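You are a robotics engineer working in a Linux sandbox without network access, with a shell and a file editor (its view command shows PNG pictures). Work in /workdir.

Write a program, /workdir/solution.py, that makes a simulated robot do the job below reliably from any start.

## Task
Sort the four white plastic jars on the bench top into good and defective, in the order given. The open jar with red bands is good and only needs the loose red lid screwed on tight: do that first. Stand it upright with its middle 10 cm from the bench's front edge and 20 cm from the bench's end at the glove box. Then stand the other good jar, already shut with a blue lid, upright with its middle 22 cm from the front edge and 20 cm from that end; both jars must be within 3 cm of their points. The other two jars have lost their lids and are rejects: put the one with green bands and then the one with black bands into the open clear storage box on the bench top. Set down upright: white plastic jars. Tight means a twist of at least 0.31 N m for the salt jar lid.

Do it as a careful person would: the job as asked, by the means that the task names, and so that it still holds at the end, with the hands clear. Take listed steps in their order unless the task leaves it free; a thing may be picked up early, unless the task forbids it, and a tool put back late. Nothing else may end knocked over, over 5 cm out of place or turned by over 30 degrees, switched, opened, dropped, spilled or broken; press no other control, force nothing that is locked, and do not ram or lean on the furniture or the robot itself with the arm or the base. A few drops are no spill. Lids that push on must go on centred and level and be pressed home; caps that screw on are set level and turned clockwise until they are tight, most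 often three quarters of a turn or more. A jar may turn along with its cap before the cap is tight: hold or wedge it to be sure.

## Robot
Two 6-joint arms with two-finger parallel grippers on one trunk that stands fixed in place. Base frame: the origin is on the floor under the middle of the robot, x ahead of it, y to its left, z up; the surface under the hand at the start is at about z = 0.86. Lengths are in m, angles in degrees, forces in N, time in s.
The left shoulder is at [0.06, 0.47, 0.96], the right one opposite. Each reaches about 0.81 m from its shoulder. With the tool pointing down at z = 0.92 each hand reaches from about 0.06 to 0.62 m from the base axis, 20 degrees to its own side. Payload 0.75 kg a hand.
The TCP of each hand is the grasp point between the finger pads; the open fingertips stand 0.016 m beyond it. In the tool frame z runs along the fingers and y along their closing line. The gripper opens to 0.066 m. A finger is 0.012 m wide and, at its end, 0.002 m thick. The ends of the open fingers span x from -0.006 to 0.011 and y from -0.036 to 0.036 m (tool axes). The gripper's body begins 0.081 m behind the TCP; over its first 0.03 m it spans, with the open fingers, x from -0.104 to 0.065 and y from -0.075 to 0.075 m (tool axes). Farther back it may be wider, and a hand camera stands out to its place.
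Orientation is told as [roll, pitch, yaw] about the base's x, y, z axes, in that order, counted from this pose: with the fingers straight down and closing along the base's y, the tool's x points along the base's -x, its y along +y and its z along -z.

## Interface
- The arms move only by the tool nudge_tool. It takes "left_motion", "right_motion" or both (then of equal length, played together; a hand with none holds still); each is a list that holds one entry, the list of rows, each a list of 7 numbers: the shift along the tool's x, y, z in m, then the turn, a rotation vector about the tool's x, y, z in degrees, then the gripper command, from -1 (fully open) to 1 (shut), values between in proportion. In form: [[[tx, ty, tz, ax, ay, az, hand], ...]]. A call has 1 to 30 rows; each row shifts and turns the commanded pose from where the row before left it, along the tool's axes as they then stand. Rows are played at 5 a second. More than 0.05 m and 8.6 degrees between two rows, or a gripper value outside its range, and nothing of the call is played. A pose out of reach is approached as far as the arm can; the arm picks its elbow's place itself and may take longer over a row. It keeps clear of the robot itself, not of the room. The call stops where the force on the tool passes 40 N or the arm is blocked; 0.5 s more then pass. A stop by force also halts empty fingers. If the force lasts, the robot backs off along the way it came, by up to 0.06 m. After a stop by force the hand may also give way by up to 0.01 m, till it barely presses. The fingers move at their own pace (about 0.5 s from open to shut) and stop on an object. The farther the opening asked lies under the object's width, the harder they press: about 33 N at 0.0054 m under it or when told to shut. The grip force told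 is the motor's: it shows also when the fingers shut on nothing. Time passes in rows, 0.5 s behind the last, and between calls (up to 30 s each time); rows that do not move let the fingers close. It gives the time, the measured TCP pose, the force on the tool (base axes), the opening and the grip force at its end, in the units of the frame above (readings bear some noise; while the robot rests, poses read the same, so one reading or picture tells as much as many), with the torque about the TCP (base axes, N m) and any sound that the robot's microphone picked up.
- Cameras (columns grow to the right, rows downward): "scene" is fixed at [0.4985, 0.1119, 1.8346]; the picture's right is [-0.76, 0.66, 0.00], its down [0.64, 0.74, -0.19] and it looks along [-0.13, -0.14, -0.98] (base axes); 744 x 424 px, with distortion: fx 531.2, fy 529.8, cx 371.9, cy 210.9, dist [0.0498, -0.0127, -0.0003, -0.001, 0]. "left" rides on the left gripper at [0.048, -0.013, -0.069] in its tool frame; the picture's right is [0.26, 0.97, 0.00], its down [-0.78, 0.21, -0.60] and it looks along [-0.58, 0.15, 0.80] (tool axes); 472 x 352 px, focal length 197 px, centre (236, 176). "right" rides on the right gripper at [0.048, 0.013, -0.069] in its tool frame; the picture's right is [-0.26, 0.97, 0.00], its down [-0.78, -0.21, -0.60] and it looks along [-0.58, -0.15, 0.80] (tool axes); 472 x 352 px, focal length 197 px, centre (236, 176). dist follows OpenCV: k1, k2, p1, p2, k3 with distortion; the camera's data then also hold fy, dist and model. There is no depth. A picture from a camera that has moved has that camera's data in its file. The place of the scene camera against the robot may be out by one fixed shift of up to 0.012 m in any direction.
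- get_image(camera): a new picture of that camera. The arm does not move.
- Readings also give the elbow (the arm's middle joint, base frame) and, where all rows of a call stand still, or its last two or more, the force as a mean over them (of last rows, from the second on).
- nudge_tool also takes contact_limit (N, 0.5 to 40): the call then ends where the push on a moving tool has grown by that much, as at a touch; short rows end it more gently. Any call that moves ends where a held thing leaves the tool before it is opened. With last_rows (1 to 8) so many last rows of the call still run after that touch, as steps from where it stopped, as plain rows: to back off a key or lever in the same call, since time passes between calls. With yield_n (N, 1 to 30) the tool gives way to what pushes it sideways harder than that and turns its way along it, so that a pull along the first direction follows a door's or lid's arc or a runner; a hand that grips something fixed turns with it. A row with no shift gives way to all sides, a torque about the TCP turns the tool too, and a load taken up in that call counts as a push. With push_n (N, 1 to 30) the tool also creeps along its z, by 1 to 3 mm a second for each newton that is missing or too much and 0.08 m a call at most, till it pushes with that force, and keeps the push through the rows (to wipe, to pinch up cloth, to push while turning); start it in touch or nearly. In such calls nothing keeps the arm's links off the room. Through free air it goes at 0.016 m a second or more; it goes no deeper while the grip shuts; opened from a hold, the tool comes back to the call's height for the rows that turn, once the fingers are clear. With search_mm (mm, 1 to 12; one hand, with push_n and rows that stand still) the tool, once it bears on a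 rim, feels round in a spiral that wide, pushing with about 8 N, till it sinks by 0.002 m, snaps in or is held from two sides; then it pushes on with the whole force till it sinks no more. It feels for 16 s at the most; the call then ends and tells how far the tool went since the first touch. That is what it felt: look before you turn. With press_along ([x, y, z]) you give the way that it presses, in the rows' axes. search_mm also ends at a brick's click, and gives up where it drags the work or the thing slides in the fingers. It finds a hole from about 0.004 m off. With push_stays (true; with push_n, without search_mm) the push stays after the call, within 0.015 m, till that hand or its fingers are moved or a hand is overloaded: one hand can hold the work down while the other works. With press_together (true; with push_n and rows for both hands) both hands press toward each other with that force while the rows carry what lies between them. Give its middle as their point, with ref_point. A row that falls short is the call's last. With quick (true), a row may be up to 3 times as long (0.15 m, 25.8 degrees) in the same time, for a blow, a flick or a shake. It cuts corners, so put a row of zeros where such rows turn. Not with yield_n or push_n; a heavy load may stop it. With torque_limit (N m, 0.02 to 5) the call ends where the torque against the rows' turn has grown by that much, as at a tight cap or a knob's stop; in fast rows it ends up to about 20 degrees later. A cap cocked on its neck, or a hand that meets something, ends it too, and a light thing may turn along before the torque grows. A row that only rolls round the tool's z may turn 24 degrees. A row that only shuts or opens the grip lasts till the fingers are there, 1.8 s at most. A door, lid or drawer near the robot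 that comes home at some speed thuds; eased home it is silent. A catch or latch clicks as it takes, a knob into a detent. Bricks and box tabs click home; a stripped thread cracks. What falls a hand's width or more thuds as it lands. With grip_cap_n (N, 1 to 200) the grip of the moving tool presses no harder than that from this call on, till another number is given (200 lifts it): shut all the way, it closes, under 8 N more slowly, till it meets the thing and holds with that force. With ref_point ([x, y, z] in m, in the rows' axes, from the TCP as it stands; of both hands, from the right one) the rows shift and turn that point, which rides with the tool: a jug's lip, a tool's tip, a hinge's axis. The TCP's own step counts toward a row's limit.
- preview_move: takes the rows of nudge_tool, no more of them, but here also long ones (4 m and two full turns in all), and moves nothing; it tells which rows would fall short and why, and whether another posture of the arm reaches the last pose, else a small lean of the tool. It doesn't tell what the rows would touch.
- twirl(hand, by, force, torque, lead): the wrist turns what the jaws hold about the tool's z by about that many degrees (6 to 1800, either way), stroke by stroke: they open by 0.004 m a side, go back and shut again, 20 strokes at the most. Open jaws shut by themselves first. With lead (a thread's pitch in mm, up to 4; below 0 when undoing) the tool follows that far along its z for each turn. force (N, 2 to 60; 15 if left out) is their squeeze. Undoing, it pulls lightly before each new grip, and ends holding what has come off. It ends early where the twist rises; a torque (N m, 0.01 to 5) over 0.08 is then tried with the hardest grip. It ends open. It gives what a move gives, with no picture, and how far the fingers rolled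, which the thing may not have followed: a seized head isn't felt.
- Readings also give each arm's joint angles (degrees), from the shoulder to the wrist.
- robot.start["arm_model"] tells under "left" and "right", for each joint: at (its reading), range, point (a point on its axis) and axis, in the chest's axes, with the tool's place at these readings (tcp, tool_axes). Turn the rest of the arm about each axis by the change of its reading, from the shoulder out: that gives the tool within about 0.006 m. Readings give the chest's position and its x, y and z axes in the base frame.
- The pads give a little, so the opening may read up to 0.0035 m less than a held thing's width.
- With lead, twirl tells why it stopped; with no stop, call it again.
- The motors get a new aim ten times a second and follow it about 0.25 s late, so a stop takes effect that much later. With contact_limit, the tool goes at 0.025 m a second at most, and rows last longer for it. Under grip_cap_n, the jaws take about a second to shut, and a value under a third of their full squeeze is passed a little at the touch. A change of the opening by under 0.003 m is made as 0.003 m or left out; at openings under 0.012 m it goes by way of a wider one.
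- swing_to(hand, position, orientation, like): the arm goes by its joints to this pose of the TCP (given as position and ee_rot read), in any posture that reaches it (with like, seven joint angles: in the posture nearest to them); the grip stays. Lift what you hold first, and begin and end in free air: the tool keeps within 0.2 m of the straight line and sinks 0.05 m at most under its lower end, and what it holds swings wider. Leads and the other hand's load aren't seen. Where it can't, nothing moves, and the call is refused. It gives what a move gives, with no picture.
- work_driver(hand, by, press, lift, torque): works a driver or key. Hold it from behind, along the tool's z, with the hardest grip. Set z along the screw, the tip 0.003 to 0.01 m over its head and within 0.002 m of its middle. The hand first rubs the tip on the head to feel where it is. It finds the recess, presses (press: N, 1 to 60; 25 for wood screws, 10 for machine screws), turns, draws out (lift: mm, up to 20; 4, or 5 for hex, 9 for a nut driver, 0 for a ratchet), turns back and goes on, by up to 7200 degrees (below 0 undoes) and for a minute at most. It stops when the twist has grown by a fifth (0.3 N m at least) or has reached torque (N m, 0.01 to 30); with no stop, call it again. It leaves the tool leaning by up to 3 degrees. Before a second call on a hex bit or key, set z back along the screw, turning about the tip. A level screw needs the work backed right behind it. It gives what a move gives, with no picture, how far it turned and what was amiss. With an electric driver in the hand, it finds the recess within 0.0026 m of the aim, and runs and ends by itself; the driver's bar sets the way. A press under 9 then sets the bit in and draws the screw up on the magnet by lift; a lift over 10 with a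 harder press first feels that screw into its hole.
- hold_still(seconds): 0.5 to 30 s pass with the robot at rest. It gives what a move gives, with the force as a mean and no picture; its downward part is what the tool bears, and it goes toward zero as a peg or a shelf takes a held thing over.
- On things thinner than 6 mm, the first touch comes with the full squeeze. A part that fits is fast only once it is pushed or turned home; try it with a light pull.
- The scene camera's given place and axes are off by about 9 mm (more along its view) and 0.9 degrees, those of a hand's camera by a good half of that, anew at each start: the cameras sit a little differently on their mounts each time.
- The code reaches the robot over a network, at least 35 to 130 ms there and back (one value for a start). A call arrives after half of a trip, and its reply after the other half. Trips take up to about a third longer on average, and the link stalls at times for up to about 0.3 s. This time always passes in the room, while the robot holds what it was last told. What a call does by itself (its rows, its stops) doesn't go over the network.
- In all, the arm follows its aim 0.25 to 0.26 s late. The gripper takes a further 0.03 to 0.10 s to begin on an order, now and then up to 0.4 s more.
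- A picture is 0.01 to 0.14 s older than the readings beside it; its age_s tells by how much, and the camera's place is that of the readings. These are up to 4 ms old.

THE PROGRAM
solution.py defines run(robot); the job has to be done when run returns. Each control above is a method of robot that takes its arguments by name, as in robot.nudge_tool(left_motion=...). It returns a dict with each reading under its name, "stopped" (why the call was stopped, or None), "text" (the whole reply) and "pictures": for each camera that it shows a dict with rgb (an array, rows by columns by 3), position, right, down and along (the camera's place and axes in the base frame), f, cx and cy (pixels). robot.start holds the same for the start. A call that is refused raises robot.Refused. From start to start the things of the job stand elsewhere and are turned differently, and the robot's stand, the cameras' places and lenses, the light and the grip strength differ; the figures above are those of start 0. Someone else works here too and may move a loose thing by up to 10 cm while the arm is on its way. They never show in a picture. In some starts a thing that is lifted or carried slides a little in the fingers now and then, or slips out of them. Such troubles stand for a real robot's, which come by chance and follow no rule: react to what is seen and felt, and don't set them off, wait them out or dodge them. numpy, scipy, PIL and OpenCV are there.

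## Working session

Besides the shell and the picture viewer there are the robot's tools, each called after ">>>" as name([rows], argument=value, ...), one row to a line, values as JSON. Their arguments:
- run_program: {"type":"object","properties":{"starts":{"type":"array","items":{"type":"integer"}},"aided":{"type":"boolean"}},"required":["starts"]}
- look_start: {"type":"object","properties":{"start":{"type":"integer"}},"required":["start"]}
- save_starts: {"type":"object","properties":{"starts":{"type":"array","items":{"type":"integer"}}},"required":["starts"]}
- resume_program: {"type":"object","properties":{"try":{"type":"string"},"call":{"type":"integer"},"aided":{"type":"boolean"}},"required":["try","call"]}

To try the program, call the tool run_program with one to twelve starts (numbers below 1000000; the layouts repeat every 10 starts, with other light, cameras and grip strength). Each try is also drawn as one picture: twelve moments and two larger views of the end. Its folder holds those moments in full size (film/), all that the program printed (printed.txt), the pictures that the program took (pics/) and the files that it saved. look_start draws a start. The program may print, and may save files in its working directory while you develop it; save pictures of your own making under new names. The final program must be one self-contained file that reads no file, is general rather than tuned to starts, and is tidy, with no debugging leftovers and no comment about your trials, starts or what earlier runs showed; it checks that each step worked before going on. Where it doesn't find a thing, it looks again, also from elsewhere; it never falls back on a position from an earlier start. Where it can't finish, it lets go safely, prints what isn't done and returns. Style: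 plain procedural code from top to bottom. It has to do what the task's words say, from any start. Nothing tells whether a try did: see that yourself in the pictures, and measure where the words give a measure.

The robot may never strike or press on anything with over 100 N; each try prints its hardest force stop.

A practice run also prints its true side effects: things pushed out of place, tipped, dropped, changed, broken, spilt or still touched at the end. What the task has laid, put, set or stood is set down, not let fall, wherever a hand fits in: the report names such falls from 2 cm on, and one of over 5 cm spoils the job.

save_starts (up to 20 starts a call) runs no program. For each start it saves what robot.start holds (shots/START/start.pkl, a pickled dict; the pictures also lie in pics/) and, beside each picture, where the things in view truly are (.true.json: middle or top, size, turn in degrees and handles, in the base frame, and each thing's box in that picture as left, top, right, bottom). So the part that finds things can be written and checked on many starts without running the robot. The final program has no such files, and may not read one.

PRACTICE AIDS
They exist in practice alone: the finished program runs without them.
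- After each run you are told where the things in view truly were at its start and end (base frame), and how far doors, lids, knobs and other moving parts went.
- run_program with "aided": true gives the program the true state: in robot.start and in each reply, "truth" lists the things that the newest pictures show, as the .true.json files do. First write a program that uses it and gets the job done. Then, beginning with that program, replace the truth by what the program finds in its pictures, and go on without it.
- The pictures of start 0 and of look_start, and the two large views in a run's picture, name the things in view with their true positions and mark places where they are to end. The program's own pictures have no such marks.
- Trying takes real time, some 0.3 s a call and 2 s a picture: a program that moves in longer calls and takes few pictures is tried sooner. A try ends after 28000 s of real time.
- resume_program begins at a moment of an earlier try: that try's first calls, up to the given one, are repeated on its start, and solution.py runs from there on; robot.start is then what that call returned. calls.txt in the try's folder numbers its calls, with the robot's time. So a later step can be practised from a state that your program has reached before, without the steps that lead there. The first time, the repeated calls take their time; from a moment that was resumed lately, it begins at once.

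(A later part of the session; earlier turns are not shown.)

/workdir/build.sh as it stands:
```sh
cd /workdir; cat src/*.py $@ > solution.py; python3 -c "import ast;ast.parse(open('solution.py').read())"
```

```bash
cd /workdir; cp -r src tmp/src_v049; cat src/a_head.py src/b_kin.py src/e_state.py src/f_move.py
```

```text
"""Sort four jars: cap and stand the two good ones, put the two rejects into the box.

The program fits the outlines of jars, lid, box and its own fingers to its pictures. One least-squares
estimate holds both where the things are and how far arms and cameras are off their readings.
Every step is planned on that estimate, checked by a close look, and checked again when it is done.
Lengths are in metres and angles in radians unless a name or comment says otherwise.
"""
from itertools import product

import cv2
import numpy as np
from scipy.ndimage import map_coordinates
from scipy.spatial.transform import Rotation

DEG = np.pi / 180
UP = np.array([0.0, 0.0, 1.0])
HANDS = ("left", "right")
BENCH_Z = 0.86
REJECTS = ("green", "black")
JARS = ("salt", "blue") + REJECTS
TITLES = {"salt": "the jar with red bands", "blue": "the jar with the blue lid", "green": "the jar with green bands",
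          "black": "the jar with black bands", "lid": "the red lid", "box": "the storage box"}
COLOURS = {"salt": "red", "lid": "red", "blue": "blue", "green": "green", "black": "black"}

# Shapes: profiles as (radius, height), the box as (half width, half length, height).
BODY = [(0.0275, 0.0), (0.0301, 0.003), (0.0301, 0.060), (0.0278, 0.066), (0.0235, 0.074)]
NECK = [(0.0227, 0.074), (0.0227, 0.093)]
COLLAR = [(0.0248, 0.0755), (0.0248, 0.078)]
LID = [(0.0254, 0.0), (0.0255, 0.015), (0.0246, 0.016)]
LID_LOOSE, LID_SHUT = 0.083, 0.080
JAR_RADIUS, JAR_SWEEP = 0.03, 0.062
UPRIGHT, LYING = 0.0, 90 * DEG
LID_GRIP, BODY_GRIP, NECK_GRIP = 0.0135, 0.054, 0.087
BOX = (0.0745, 0.131, 0.103)
BOX_FLOOR = 0.005
# Each fingertip's outline as the hand camera sees it, in tool axes, with y counted from the gripping face.
FINGERTIPS = np.array([[[-25.7, 12.5, -15], [-1.1, -1.0, 12.9], [7.8, 0.8, 18.0], [14.5, 14.8, -15]],
                       [[-12.1, -3.1, -15], [-1.3, -0.2, 15.7], [8.4, -0.5, 16.6], [15.0, -14.0, -15]]]) / 1000

# The arms: upper arm (ahead, up), forearm, wrist to TCP; joint senses against the model used here.
UPPER_ARM, FOREARM, HAND_LENGTH = (0.05955, 0.3), 0.3, 0.1997
SENSE = {"left": np.array([-1, 1, 1, -1, 1, -1]), "right": np.ones(6)}
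REAL_JOINTS = [0, 1, 3, 4, 5, 6]
FINGERS_DOWN = np.diag([-1.0, 1.0, -1.0])
FULL_OPENING = 0.066
FULL_SQUEEZE, LIGHT_SQUEEZE = 200, 12


class Trouble(Exception):
    """A step that did not work."""


class Lost(Trouble):
    """The named thing is not where it was thought to be."""


# ---------------------------------------------------------------- kinematics

def turn(axis, angle):
    """Rotation matrices about the axis 0, 1 or 2 for an array of angles."""
    angle = np.asarray(angle, float)
    matrix = np.zeros(angle.shape + (3, 3))
    i, j = (axis + 1) % 3, (axis + 2) % 3
    matrix[..., axis, axis] = 1
    matrix[..., i, i] = matrix[..., j, j] = np.cos(angle)
    matrix[..., j, i] = np.sin(angle)
    matrix[..., i, j] = -np.sin(angle)
    return matrix


def from_vector(vector):
    return Rotation.from_rotvec(vector).as_matrix()


def to_vector(matrix):
    return Rotation.from_matrix(matrix).as_rotvec()


def apply(matrix, vector):
    return (matrix @ np.asarray(vector, float)[..., None])[..., 0]


def wrap(angle):
    return (angle + np.pi) % (2 * np.pi) - np.pi


def length(vector):
    return np.linalg.norm(vector, axis=-1)


def aim(tilt, heading):
    """Tool axes with a level closing line and the fingers tilted from straight down toward the heading."""
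    return turn(2, heading) @ turn(1, -np.asarray(tilt)) @ FINGERS_DOWN


def leaning(pitch, yaw):
    """A jar's axes when its mouth leans by the pitch toward the yaw."""
    return turn(2, yaw) @ turn(1, pitch)


def forward(q):
    """TCP, tool axes, wrist and elbow, counted from the shoulder, for an array of joint vectors."""
    waist = turn(2, q[..., 0])
    elbow = waist @ turn(1, q[..., 1]) @ np.array([UPPER_ARM[0], 0, UPPER_ARM[1]])
    forearm = waist @ turn(1, q[..., 1] + q[..., 2])
    wrist = elbow + FOREARM * forearm[..., 2]
    axes = forearm @ turn(2, q[..., 3]) @ turn(1, q[..., 4]) @ turn(2, q[..., 5])
    return wrist + HAND_LENGTH * axes[..., 2], axes, wrist, elbow


def inverse(tcp, axes, bend):
    """Joint vectors for poses counted from the shoulder; bend is the sign of the wrist's pitch. NaN out of reach."""
    wrist = tcp - HAND_LENGTH * axes[..., 2]
    upper, crook, span = np.hypot(*UPPER_ARM), np.arctan2(*UPPER_ARM), length(wrist)
    with np.errstate(invalid="ignore"):
        at_shoulder = np.arccos((upper ** 2 + span ** 2 - FOREARM ** 2) / (2 * upper * span))
        at_elbow = np.arccos((upper ** 2 + FOREARM ** 2 - span ** 2) / (2 * upper * FOREARM))
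    waist = np.arctan2(wrist[..., 1], wrist[..., 0])
    shoulder = np.arctan2(length(wrist[..., :2]), wrist[..., 2]) - at_shoulder - crook
    elbow = np.pi - at_elbow + crook
    rest = np.swapaxes(turn(2, waist) @ turn(1, shoulder + elbow), -1, -2) @ axes
    return np.stack([waist, shoulder, elbow, np.arctan2(bend * rest[..., 1, 2], bend * rest[..., 0, 2]),
                     bend * np.arccos(np.clip(rest[..., 2, 2], -1, 1)),
                     np.arctan2(bend * rest[..., 2, 1], -bend * rest[..., 2, 0])], axis=-1)


def joints_near(tcp, axes, guess):
    """The joint vector next to the guess that gives this pose; it also works with a straight wrist."""
    q = np.array(guess, float)
    for _ in range(4):
        tcps, frames = forward(q + 1e-5 * np.eye(7, 6, -1))[:2]
        slope = np.c_[tcps[1:] - tcps[0], 0.2 * to_vector(frames[1:] @ frames[0].T)].T / 1e-5
        error = np.r_[tcp - tcps[0], 0.2 * to_vector(axes @ frames[0].T)]
        q += np.linalg.solve(slope.T @ slope + 1e-4 * np.eye(6), slope.T @ error)
    return q


def arm_errors(world, hand):
    """The 18 estimated errors of an arm: joint zeros, base shift, base turn, camera shift, camera turn."""
    return world["x"][world["slot"][hand]]


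def true_tool(world, hand, q, errors=None):
    """Where the TCP, the tool's axes, the wrist and the elbow truly are at the read joint angles q."""
    errors = arm_errors(world, hand) if errors is None else errors
    tcp, axes, wrist, elbow = forward(q + errors[..., :6])
    lean, origin = from_vector(errors[..., 9:12]), world["shoulder"][hand] + errors[..., 6:9]
    return origin + apply(lean, tcp), lean @ axes, origin + apply(lean, wrist), origin + apply(lean, elbow)


def true_joints(world, hand, tcp, axes, bend):
    """The joint readings at which the tool truly has this pose."""
    errors = arm_errors(world, hand)
    lean = from_vector(errors[9:12])
    return wrap(inverse((tcp - world["shoulder"][hand] - errors[6:9]) @ lean, lean.T @ axes, bend) - errors[:6])


def tool_now(world, hand):
    return true_tool(world, hand, world["q"][hand])[:2]


# ---------------------------------------------------------------- readings and pictures

# How large an arm's errors may be, in the order of arm_errors.
ARM_SPREAD = np.r_[np.array([1.2, 0.7, 0.7, 3.5, 2.5, 2.5]) * DEG, 0.007, 0.007, 0.004,
                   np.array([0.5, 0.5, 0.01]) * DEG, [0.0045] * 3, [0.4 * DEG] * 3]


def note_readings(world, reply):
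    for hand in HANDS:
        axes = Rotation.from_euler("xyz", reply[hand + "_ee_rot"], degrees=True).as_matrix() @ FINGERS_DOWN
        guess = np.array(reply[hand + "_joint angles"])[REAL_JOINTS] * DEG * SENSE[hand]
        world["q"][hand] = joints_near(np.array(reply[hand + "_position"]) - world["shoulder"][hand], axes, guess)
        world["opening"][hand] = reply[hand + "_opening"]
    world["reply"] = reply


def new_world(robot):
    """All that the program knows, as it stands at the start."""
    start = robot.start
    world = {
        "robot": robot, "at rest": True,
        # The estimate: its unknowns, their priors, which of them belong to what, and the edges measured so far.
        "x": np.zeros(0), "prior": np.zeros(0), "spread": np.zeros(0), "slot": {}, "seen": [], "fingers seen": [],
        # For each arm: its build, its readings, and what it is aimed at and has been ordered.
        "shoulder": {}, "limits": {}, "mount": {}, "q": {}, "opening": {},
        "aim": {}, "order": {}, "lean": {}, "trim": {}, "grip": dict.fromkeys(HANDS, -1.0),
        # The bench and the job: lids by their height on the jar, boxed jars with their own and the box's place.
        "corner": None, "box view": None, "last seen": {}, "held": None,
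        "lids": {"blue": LID_SHUT}, "screwed": 0.0, "boxed": {}, "lying": set()}
    for camera, picture in start["pictures"].items():
        axes = Rotation.from_matrix(np.c_[picture["right"], picture["down"], picture["along"]]).as_matrix()
        world["mount"][camera] = np.array(picture["position"], float), axes
    add_unknowns(world, "scene", np.zeros(6), [0.01] * 3 + [0.012] * 3)
    add_unknowns(world, "fingers", np.zeros(6), [1e-5] * 6)
    for hand in HANDS:
        model = start["arm_model"][hand]
        world["shoulder"][hand] = np.array(start["chest position"]) + model["point"][1]
        world["limits"][hand] = np.array(model["range"])[REAL_JOINTS] * DEG
        add_unknowns(world, hand, np.zeros(18), ARM_SPREAD)
    note_readings(world, start)
    for hand in HANDS:
        tcp, axes = tool_now(world, hand)
        place, camera_axes = world["mount"][hand]
        world["mount"][hand] = (place - tcp) @ axes, axes.T @ camera_axes
        start_afresh(world, hand)
    return world


def call(world, control, **arguments):
    """Runs one of the robot's controls and notes its readings. Returns why it was stopped or refused, or None."""
    try:
        reply = getattr(world["robot"], control)(**arguments)
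    except world["robot"].Refused as refusal:
        return f"refused: {refusal}"
    note_readings(world, reply)
    world["at rest"] = control == "hold_still"
    if world["held"] and world["opening"][world["held"]["hand"]] < 0.035:
        name = world["held"]["name"]
        start_afresh(world, world["held"]["hand"])
        world["last seen"][name], world["held"] = held_pose(world)[0], None
        print(f"{TITLES[name].capitalize()} has slipped out of the fingers.")
        raise Lost(name)
    return reply["stopped"]


def look(world, camera):
    """A new view. Pictures trail the readings, so the arms come to rest first."""
    if not world["at rest"]:
        call(world, "hold_still", seconds=0.5)
    view = make_view(world, camera, world["robot"].get_image(camera=camera)["pictures"][camera])
    if world["held"]:
        see_held(world, view)
    return view


# ---------------------------------------------------------------- moving the arms

def softness(q):
    """How far the soft joints sag from their order, and how far friction holds them back when they move."""
    reach = length(forward(q)[2][:2])
    return (np.array([0, 3.0 * reach, 0.4, 0, 0.15, 0]) * DEG,
            np.array([0.15, 0.5 + 1.2 * reach, 0.45, 0.22, 0.2, 0.18]) * DEG)


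def start_afresh(world, hand):
    """Takes the arm's order to be the one that holds it where it is."""
    q = world["q"][hand]
    world["aim"][hand], world["order"][hand] = q.copy(), q - softness(q)[0]
    world["lean"][hand], world["trim"][hand] = np.zeros(6), np.zeros(6)


def send(world, hand, orders, **options):
    """Plays joint orders as rows. Returns why the robot stopped, or None."""
    rows = []
    for order in orders:
        tcps, frames = forward(np.array([world["order"][hand], order]))[:2]
        parts = int(max(length(tcps[1] - tcps[0]) / 0.045, length(to_vector(frames[0].T @ frames[1])) / (8 * DEG))) + 1
        tcps, frames = forward(np.linspace(world["order"][hand], order, parts + 1))[:2]
        for k in range(parts):
            shift, swing = (tcps[k + 1] - tcps[k]) @ frames[k], to_vector(frames[k].T @ frames[k + 1])
            rows.append(np.r_[shift, swing / DEG, world["grip"][hand]].tolist())
        world["order"][hand] = order
    for first in range(0, len(rows), 30):
        stopped = call(world, "nudge_tool", **{hand + "_motion": [rows[first:first + 30]]}, **options)
        if stopped:
            start_afresh(world, hand)
            return stopped
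    return None


def follow(world, hand, path, **options):
    """Moves through the joint vectors of the path, making up for sag and friction."""
    orders = []
    for q in path:
        world["lean"][hand] = np.clip(world["lean"][hand] + (q - world["aim"][hand]) / (0.12 * DEG), -1, 1)
        world["aim"][hand] = q
        sag, friction = softness(q)
        orders.append(q - sag + world["lean"][hand] * friction + world["trim"][hand])
    return send(world, hand, orders, **options)


def settle(world, hand, within=0.001, tries=8):
    """Corrects joint by joint until the tool rests where it was aimed. Returns why the robot stopped, or None."""
    goal = world["aim"][hand]
    for attempt in range(tries):
        tcps, frames = forward(np.array([goal, world["q"][hand]]))[:2]
        miss = max(length((tcps[1] - tcps[0]) * [1, 1, 0.6]), length(to_vector(frames[0].T @ frames[1])) / 10)
        if miss < within * (1 + attempt / 10):
            break
        error = goal - world["q"][hand]
        error *= np.abs(error) * [0.5, 0.3, 0.4, 0.2, 0.2, 0.06] > within * 0.35
        sag, friction = softness(goal)
        lean = np.where(error != 0, np.sign(error), world["lean"][hand])
        world["trim"][hand] += error - 0.25 * (lean - world["lean"][hand]) * friction
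        world["lean"][hand] = lean
        stopped = send(world, hand, [goal - sag + lean * friction + world["trim"][hand]] * 2)
        if stopped:
            return stopped
    return None


def relax(world, hand):
    """Orders the joints to the middle of their play, or they would creep on. Returns why the robot stopped, or None."""
    world["lean"][hand] = np.zeros(6)
    return follow(world, hand, [world["aim"][hand]])


def line(world, hand, tcp, axes, step=0.015):
    """The joint vectors along the straight way from where the hand is aimed to the pose."""
    start, frame = true_tool(world, hand, world["aim"][hand])[:2]
    swing = to_vector(axes @ frame.T)
    shares = np.linspace(0, 1, int(max(length(tcp - start) / step, length(swing) / (step * 4))) + 2)[1:, None]
    bend = np.sign(world["aim"][hand][4])
    return true_joints(world, hand, start + shares * (tcp - start), from_vector(shares * swing) @ frame, bend)


def slide(world, hand, tcp, axes, step=0.015, **options):
    """Moves the tool straight to the pose. Returns why the robot stopped, or None."""
    path = line(world, hand, tcp, axes, step)
    if not np.isfinite(path).all() or np.abs(np.diff(np.r_[[world["aim"][hand]], path], axis=0)).max() > 30 * DEG:
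        return "the way is out of reach"
    return follow(world, hand, path, **options)


def set_grip(world, hand, opening, force=FULL_SQUEEZE):
    world["grip"][hand] = float(np.clip(1 - 2 * opening / FULL_OPENING, -1, 1))
    send(world, hand, [world["order"][hand]] * 3, grip_cap_n=force)


def joint_line(start, end):
    return np.linspace(start, end, int(np.abs(end - start).max() / (2.5 * DEG)) + 2)


def free_way(world, hand, goal):
    """Joint vectors to go through, straight from one to the next, that keep the empty hand clear of everything."""
    start = world["q"][hand]
    ends = clearance(world, hand, [start, goal])
    random = np.random.default_rng(0)

    def clear(a, b):
        path = joint_line(a, b)
        tcps = true_tool(world, hand, path)[0]
        near = [np.minimum(0.035, min(gap, 0.02) - 0.003 + 0.15 * length(tcps - true_tool(world, hand, end)[0]))
                for gap, end in zip(ends, (start, goal))]
        return (clearance(world, hand, path) >= np.minimum(*near)).all()

    if clear(start, goal):
        return [goal]
    trees = [[(start, [])], [(goal, [])]]
    for attempt in range(500):
        grow, rest = trees[attempt % 2], trees[1 - attempt % 2]
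        base, way = grow[random.integers(len(grow))] if attempt > 60 else grow[0]
        node = base + random.random() * 0.7 * (rest[0][0] - base) + np.array([0, -10, -4, 0, 0, 0]) * DEG
        node = node + random.normal(size=6) * np.array([8, 10, 12, 12, 15, 20]) * DEG * (0.7 + attempt / 200)
        if clearance(world, hand, [node])[0] < 0.015 or not clear(base, node):
            continue
        grow.append((node, way + [node]))
        for meeting, tail in sorted(rest, key=lambda entry: length(entry[0] - node))[:3]:
            if clear(node, meeting):
                vias = way + [node] + tail[::-1]
                return (vias if attempt % 2 == 0 else vias[::-1]) + [goal]
    raise Trouble(f"no free way for the {hand} hand")


def travel(world, hand, goal):
    """Brings the empty hand to the joint vector by a free way."""
    for via in free_way(world, hand, goal):
        start = world["q"][hand]
        sweep = (np.abs(via - start) * [1, 1, 1, 0.5, 0.7, 0.4]).max()
        for q in np.linspace(start, via, int(sweep / (35 * DEG)) + 2)[1:]:
            order = q - softness(q)[0]
            tcp, axes = forward(order)[:2]
            angles = Rotation.from_matrix(axes @ FINGERS_DOWN).as_euler("xyz", degrees=True)
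            stopped = call(world, "swing_to", hand=hand, position=(tcp + world["shoulder"][hand]).tolist(),
                           orientation=angles.tolist(), like=np.insert(order * SENSE[hand] / DEG, 2, 0).tolist())
            start_afresh(world, hand)
            if stopped:
                raise Trouble(f"the {hand} hand was stopped on its way: {stopped}")
            world["aim"][hand], world["order"][hand] = q, order
            world["lean"][hand] = np.clip((q - start) / (2 * DEG), -1, 1)


def home(hand):
    """The joint vector with the hand beside its shoulder, out of the other's way and out of the scene camera's view."""
    return np.array([65 * SENSE[hand][0], -18, 100, 0, 98, 0]) * DEG


def park(world, hand):
    if np.abs(world["q"][hand] - home(hand)).max() > 5 * DEG:
        travel(world, hand, home(hand))
```

```bash
cd /workdir && cat src/i_handle.py src/j_cap.py src/k_job.py
```

```text
# ---------------------------------------------------------------- picking up and putting down

def move_to(world, hand, tcp, axes, within, tries=8):
    stopped = slide(world, hand, tcp, axes, 0.012) or settle(world, hand, within, tries) or relax(world, hand)
    if stopped:
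        raise Trouble(f"the {hand} hand was stopped: {stopped}")


def reach_for(world, hand, name, offset, axes, bend, stages=(HOVER, 0.04, 0.0)):
    """Brings the open fingers round the point at that offset from the thing's foot, with a look before each stage."""
    planned = place_of(world, name)
    travel(world, hand, grip_joints(world, hand, planned + offset, axes, bend, stages[0]))
    for back in stages[1:]:
        if not inspect(world, hand, name):
            raise Lost(name)
        if length(place_of(world, name) - planned) > 0.012:
            raise Trouble(f"{TITLES[name]} has been moved")
        foot, lean = pose_in(world, world["slot"][name])
        move_to(world, hand, foot + lean @ offset - axes @ (GRIP_POINT + back * UP), axes, 0.0012)


def back_off(world, hand):
    """Opens the hand and draws it back along its fingers, as far as the arm allows."""
    set_grip(world, hand, FULL_OPENING)
    tcp, axes = tool_now(world, hand)
    for back in (HOVER, 0.05, 0.03):
        if np.isfinite(line(world, hand, tcp - back * axes[:, 2], axes)).all():
            slide(world, hand, tcp - back * axes[:, 2] + 0.003 * UP, axes)
            return


def close_on(world, hand, name):
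    set_grip(world, hand, 0, LIGHT_SQUEEZE if name in REJECTS else FULL_SQUEEZE)
    if not 0.038 < world["opening"][hand] < 0.063:
        raise Trouble(f"the fingers did not close on {TITLES[name]}")


def let_go(world, hand, name, place):
    """Opens the hand slowly, draws it back, and looks whether the thing rests at the place."""
    note_place(world, name, place)
    if in_box(world, place) and name not in world["lying"]:
        world["boxed"][name] = place, spot_of(world, "box")
    for opening in world["opening"][hand] + np.array([-0.0005, 0.0027]):
        set_grip(world, hand, opening)
    back_off(world, hand)
    if not inspect(world, hand, name) and not (name in world["boxed"] and look_into_box(world, hand, name)):
        raise Lost(name)


def pick_up(world, name, hand, grip):
    tilt, bend, heading = TILTS[grip[0]], BENDS[grip[1]], HEADINGS[grip[2]]
    park(world, other_hand(hand))
    reach_for(world, hand, name, grip_height(world, name) * UP, aim(tilt, heading), bend)
    close_on(world, hand, name)
    tcp, axes = tool_now(world, hand)
    frame = aim(tilt, 0) @ aim(tilt, heading).T @ axes
    height = grip_height(world, name)
    point = frame @ axes.T @ (place_of(world, name) + height * UP - tcp)
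    add_unknowns(world, "held", [point[0], 0, point[2], 0, 0, 0], [1e-3] * 6)
    forget(world, name)
    world["held"] = {"name": name, "hand": hand, "frame": frame, "grip": grip, "height": height, "measured": False}
    hold_at(world, held_pose(world)[0] + 0.022 * UP, 0.003)


def in_hand(world):
    """The held thing's foot and axes, counted from the TCP in axes that were level when it was gripped."""
    point, lean = pose_in(world, world["slot"]["held"])
    return point - world["held"]["height"] * lean[:, 2], lean


def held_pose(world):
    """The held thing's foot and axes in the base frame."""
    tcp, axes = tool_now(world, world["held"]["hand"])
    foot, lean = in_hand(world)
    level = axes @ world["held"]["frame"].T
    return tcp + level @ foot, level @ lean


def hold_at(world, target, within, tries=8):
    """Moves the held thing straight to where it is upright with its foot at the target."""
    foot, lean = in_hand(world)
    level = turn(2, HEADINGS[world["held"]["grip"][2]]) @ lean.T
    move_to(world, world["held"]["hand"], target - level @ foot, level @ world["held"]["frame"], within, tries)


def carry(world, goal):
    """Carries the held thing to over its goal, and on if the goal has been moved meanwhile.
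    Returns the target for its foot."""
    name, hand = world["held"]["name"], world["held"]["hand"]
    for leg in range(4):
        watch_box(world)
        inspect(world, "scene")
        wanted = "salt" if leg and isinstance(goal, str) and goal == "mouth" else None
        if not inspect(world, hand, wanted) and wanted:
            raise Lost(wanted)
        foot, targets = held_pose(world)[0], targets_for(world, name, goal)
        below = [target for target in targets if length((target - foot)[:2]) < 0.014]
        if leg and below:
            return min(below, key=lambda target: length(target - foot))
        costs = np.full((len(TILTS), len(BENDS), len(HEADINGS)), np.inf)
        costs[world["held"]["grip"]] = 0
        plan = plan_carry(world, hand, name, foot, costs, targets, 0.4)
        if plan is None:
            break
        stopped = follow(world, hand, plan["path"][1:])
        if stopped:
            raise Trouble(f"the {hand} hand was stopped: {stopped}")
        world["held"]["grip"] = plan["put"]
        hold_at(world, np.r_[plan["target"][:2], held_pose(world)[0][2]], 0.004)
    raise Trouble(f"no way to carry {TITLES[name]}")


def sink(world, target, short):
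    """Lowers the held thing to the target without forcing it. Returns whether its foot ends less than short over it."""
    hold_at(world, target, short, tries=0)
    return held_pose(world)[0][2] < target[2] + short


def press_level(world, hand):
    """Presses the lid onto the neck, or it might stay cocked and spring off when it is let go."""
    tcp, axes = true_tool(world, hand, world["aim"][hand])[:2]
    slide(world, hand, tcp - 0.0055 * UP, axes, 0.002)
    relax(world, hand)


def seat_lid(world, mouth, attempt):
    """Lowers the held lid over the jar's neck. Where it meets the rim, it is lifted and tried a little aside,
    along a spiral that widens with each attempt. Returns whether it is on."""
    for k in range(7):
        aside = 0.00025 * (3 + attempt) * np.sqrt(k) * turn(2, 2.4 * k + attempt)[:, 0]
        hold_at(world, mouth + aside + 0.0135 * UP, 0.0007)
        if sink(world, mouth + aside + 0.005 * UP, 0.0035) and sink(world, mouth + aside - 0.001 * UP, 0.005):
            press_level(world, world["held"]["hand"])
            return True
        hold_at(world, mouth + aside + 0.016 * UP, 0.003, tries=0)
    hold_at(world, mouth + 0.04 * UP, 0.003)
    return False


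def stand_down(world, target):
    """Lowers the held thing until it stands at the target."""
    hold_at(world, target + 0.016 * UP, 0.002)
    inspect(world, world["held"]["hand"])
    hold_at(world, target + 0.005 * UP, 0.003, tries=2)
    return sink(world, target - 0.002 * UP, 0.018)


def put_down(world, goal):
    """Sets the held thing down at its goal and lets go."""
    name, hand = world["held"]["name"], world["held"]["hand"]
    for attempt in range(5):
        target = carry(world, goal)
        capping = target[2] > BENCH_Z + 0.05
        if seat_lid(world, target, attempt) if capping else stand_down(world, target):
            break
    else:
        raise Trouble(f"{TITLES[name]} does not go all the way down")
    foot = held_pose(world)[0]
    world["held"] = None
    if capping:
        name, world["lids"]["salt"], world["screwed"] = "salt", LID_LOOSE, 0.0
    let_go(world, hand, name, foot)


def look_into_box(world, hand, name):
    """Looks at a jar in the box from up to three other sides. Returns whether it was seen standing there."""
    tilt, heading = (grid.ravel() for grid in np.meshgrid(TILTS[:3], HEADINGS[::3]))
    choices = grip_joints(world, hand, place_of(world, name) + 0.17 * UP, aim(tilt, heading), 1)
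    costs = strain(world, hand, choices, ())
    for k in np.argsort(costs)[:min(3, np.isfinite(costs).sum())]:
        travel(world, hand, choices[k])
        if inspect(world, hand, name):
            return True
    return False


def bring(world, name, goal):
    """Takes the thing to its goal, by way of a free spot if no hand reaches both places."""
    for _ in range(3):
        plan = plan_next_move(world, name, targets_for(world, name, goal))
        pick_up(world, name, plan["hand"], plan["pick"])
        put_down(world, plan["target"] if "halfway" in plan else goal)
        if "halfway" not in plan:
            return
    raise Trouble(f"no way to move {TITLES[name]}")


# ---------------------------------------------------------------- screwing the lid on

STROKE = 90 * DEG
LEAST_THREAD = 150 * DEG
CAP_GRIP = 0.095
ROLLS = np.arange(-170, 171, 10) * DEG


def plan_tightening(world, site, margin):
    """The cheapest way for one hand to hold the jar at the site from the side
    while the other turns its lid from above, or None."""
    plans, skip = [], ("salt", "lid")
    tilt, bend, heading = (grid.ravel() for grid in np.meshgrid(np.array([76, 78]) * DEG, BENDS, HEADINGS))
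    axes = aim(tilt, heading)
    for holder in HANDS:
        capper = other_hand(holder)
        above = np.array([true_joints(world, capper, site + (CAP_GRIP + GRIP_POINT[2] + lift) * UP, aim(0, 0), 1)
                          for lift in (0, 0.05)])
        rolled = np.repeat(above[:, None], len(ROLLS), axis=1)
        rolled[..., 5] = ROLLS
        if not np.isfinite(strain(world, capper, rolled, skip, margin)).any(axis=1).all():
            continue
        holds = grip_joints(world, holder, site + BODY_GRIP * UP, axes, bend)
        costs = reach_costs(world, holder, site + BODY_GRIP * UP, axes, bend, skip, margin)
        for k in np.argsort(costs)[:min(8, np.isfinite(costs).sum())]:
            turning = strain(world, capper, rolled, skip, 0.7 * margin, holds[k]).max(axis=0)
            windows = np.lib.stride_tricks.sliding_window_view(turning, round(STROKE / (10 * DEG)) + 1).max(axis=1)
            if np.isfinite(windows).any():
                plans.append({"cost": costs[k] + windows.min(), "heading": above[0, 5] - ROLLS[windows.argmin()],
                              "holder": holder, "hold": (axes[k], bend[k])})
    return min(plans, key=lambda plan: plan["cost"], default=None)


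def make_room(world, margin):
    """Moves the salt jar if both hands can't work on it with that margin where it stands."""
    place = place_of(world, "salt")
    if plan_tightening(world, place, margin) is None:
        sites = [(plan_tightening(world, site, 1.0), site) for site in free_spots(world, "salt", place)[:200]]
        sites = [(plan["cost"] + 4 * length(site - place), site) for plan, site in sites if plan]
        if not sites:
            raise Trouble("there is no place where both hands get at the jar with red bands")
        bring(world, "salt", min(sites, key=lambda entry: entry[0])[1])


def roll(world, hand, angle, rows, **options):
    """Turns the wrist's last joint alone and counts how far the lid goes along.
    Returns whether the call ended at its torque limit."""
    before = world["q"][hand][5]
    path = world["aim"][hand] + np.linspace(0, angle, rows + 1)[1:, None] * np.eye(6)[5]
    stopped = follow(world, hand, path, **options)
    if world["grip"][hand] > 0:
        world["screwed"] += world["q"][hand][5] - before
    if stopped and "torque" not in stopped:
        raise Trouble(f"the {hand} hand was stopped: {stopped}")
    return bool(stopped)


def screw(world, hand):
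    """Turns the lid clockwise, stroke by stroke, until the wrist has felt it tight several times.
    A lid that binds too early is taken to be cocked, and is turned back and gripped anew."""
    tcp, axes = true_tool(world, hand, world["aim"][hand])[:2]
    first, felt = world["aim"][hand][5], 0
    for _ in range(9):
        set_grip(world, hand, 0)
        if not 0.044 < world["opening"][hand] < 0.055:
            raise Trouble("the fingers did not close on the red lid")
        move_to(world, hand, tcp - 0.0015 * UP, axes, 0.003, tries=0)
        snug = roll(world, hand, STROKE, 30, torque_limit=0.2)
        while snug and felt < 6 and world["q"][hand][5] - first < STROKE + 6 * DEG:
            roll(world, hand, 1.5 * DEG, 1)
            twist = world["reply"][hand + "_ft_torque"][2]
            felt += (twist > 0.4) + 2 * (twist > 0.55)
            if twist > 0.33 and world["screwed"] < LEAST_THREAD:
                snug, felt = roll(world, hand, first - world["aim"][hand][5], 12), 0
        if felt >= 6:
            return
        set_grip(world, hand, FULL_OPENING)
        roll(world, hand, first - world["aim"][hand][5], 12)
        move_to(world, hand, tcp, axes, 0.001)
    raise Trouble("the red lid does not get tight")


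def tighten(world):
    """One hand holds the jar by its body while the other screws the lid tight."""
    plan = plan_tightening(world, place_of(world, "salt"), 0.75)
    if plan is None:
        raise Trouble("both hands can't get at the jar with red bands")
    holder, capper = plan["holder"], other_hand(plan["holder"])
    park(world, capper)
    reach_for(world, holder, "salt", BODY_GRIP * UP, *plan["hold"], stages=(HOVER, 0.045, 0.015, 0))
    set_grip(world, holder, 0)
    if not 0.054 < world["opening"][holder] < 0.063:
        raise Trouble("the fingers did not close on the jar with red bands")
    axes = aim(0, plan["heading"])
    reach_for(world, capper, "salt", CAP_GRIP * UP + axes @ [0.002, 0, 0], axes, 1, stages=(0.05, 0.03, 0))
    screw(world, capper)
    world["lids"]["salt"] = LID_SHUT
    back_off(world, capper)
    park(world, capper)
    back_off(world, holder)
    if not inspect(world, holder, "salt"):
        raise Lost("salt")


# ---------------------------------------------------------------- the job

def cap(world):
    if "salt" not in world["lids"]:
        make_room(world, 0.92)
        bring(world, "lid", "mouth")
    if world["lids"]["salt"] == LID_LOOSE:
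        make_room(world, 0.75)
        tighten(world)


def stand(world, name, from_front):
    goal = np.r_[to_base(world, (from_front, -0.20)), BENCH_Z]
    if length(place_of(world, name) - goal) > 0.015:
        bring(world, name, goal)
    if length(place_of(world, name) - goal) > 0.015:
        raise Trouble(f"{TITLES[name]} is off its point")


def reject(world, name):
    if not in_box(world, place_of(world, name)):
        bring(world, name, "box")
    if not in_box(world, place_of(world, name)):
        raise Trouble(f"{TITLES[name]} is not in the box")


def missing(world):
    return [name for name in JARS + ("box",) + ("lid",) * ("salt" not in world["lids"]) if name not in things(world)]


def find_everything(world):
    """Looks for all that has no known place. Until it is tight, the red lid is sought on the bench, then on its jar."""
    if "salt" in missing(world) and world["lids"].get("salt") == LID_LOOSE:
        del world["lids"]["salt"]
    if missing(world) or world["corner"] is None:
        survey(world, missing(world))
    if "lid" in missing(world):
        world["lids"]["salt"] = LID_LOOSE
        forget(world, "salt")
        survey(world, missing(world))
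    if world["corner"] is None:
        raise Trouble("the bench's corner is not to be seen")
    if missing(world):
        raise Lost(missing(world)[0])


def free_hands(world):
    """Sets down what is held, opens both hands and parks them, the higher hand first."""
    held = world["held"]
    if held:
        for spot in free_spots(world, held["name"], held_pose(world)[0], 0.03)[:60:10]:
            try:
                put_down(world, spot)
            except Trouble:
                pass
            if not world["held"]:
                break
        else:
            (tcp, axes), foot = tool_now(world, held["hand"]), held_pose(world)[0]
            world["held"] = None
            slide(world, held["hand"], tcp + (BENCH_Z - foot[2]) * UP, axes, contact_limit=15)
    for hand in sorted(HANDS, key=lambda hand: -tool_now(world, hand)[0][2]):
        if world["grip"][hand] > -1 or tool_now(world, hand)[0][2] < BENCH_Z + 0.13:
            back_off(world, hand)
        try:
            park(world, hand)
        except Trouble as trouble:
            print(f"Could not park: {trouble}.")


def persist(world, step, *arguments):
    """Tries a step up to five times, with free hands and a fresh look after each failure. Returns whether it worked."""
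    for _ in range(5):
        try:
            find_everything(world)
            for name in sorted(world["lying"]):
                stand_up(world, name)
            step(world, *arguments)
            return True
        except Lost as lost:
            print(f"Lost sight of {TITLES[lost.args[0]]}.")
            free_hands(world)
            if lost.args[0] in world["boxed"]:
                print("It was let go on the box's floor, but is not seen standing there.")
            else:
                forget(world, lost.args[0])
        except Trouble as trouble:
            print(f"Trouble: {trouble}.")
            free_hands(world)
            inspect(world, "scene")
    return False


def run(robot):
    world = new_world(robot)
    steps = [("screwing the red lid on tight", cap),
             ("standing the jar with red bands on its point", stand, "salt", 0.10),
             ("standing the jar with the blue lid on its point", stand, "blue", 0.22),
             ("putting the jar with green bands into the box", reject, "green"),
             ("putting the jar with black bands into the box", reject, "black")]
    for _ in range(2):
        for number, (_, step, *arguments) in enumerate(steps):
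            if not persist(world, step, *arguments):
                print("Not done: " + "; ".join(entry[0] for entry in steps[number:]) + ".")
                return
        free_hands(world)
        inspect(world, "scene")
    print("Done.")
```

```bash
cd /workdir && bash build.sh && md5sum solution.py && wc -l solution.py && awk 'length>120' solution.py | wc -l && grep -n -i "dbg\|debug\|truth\|open(\|pickle\|start [0-9]\|trial\|TODO" solution.py | head; python3 -m pyflakes solution.py 2>&1 | head
```

```text
8e1cf0fb92ff2eb9d08825ff80b87f4d  solution.py
1841 solution.py
0
python3.13: No module named pyflakes
```

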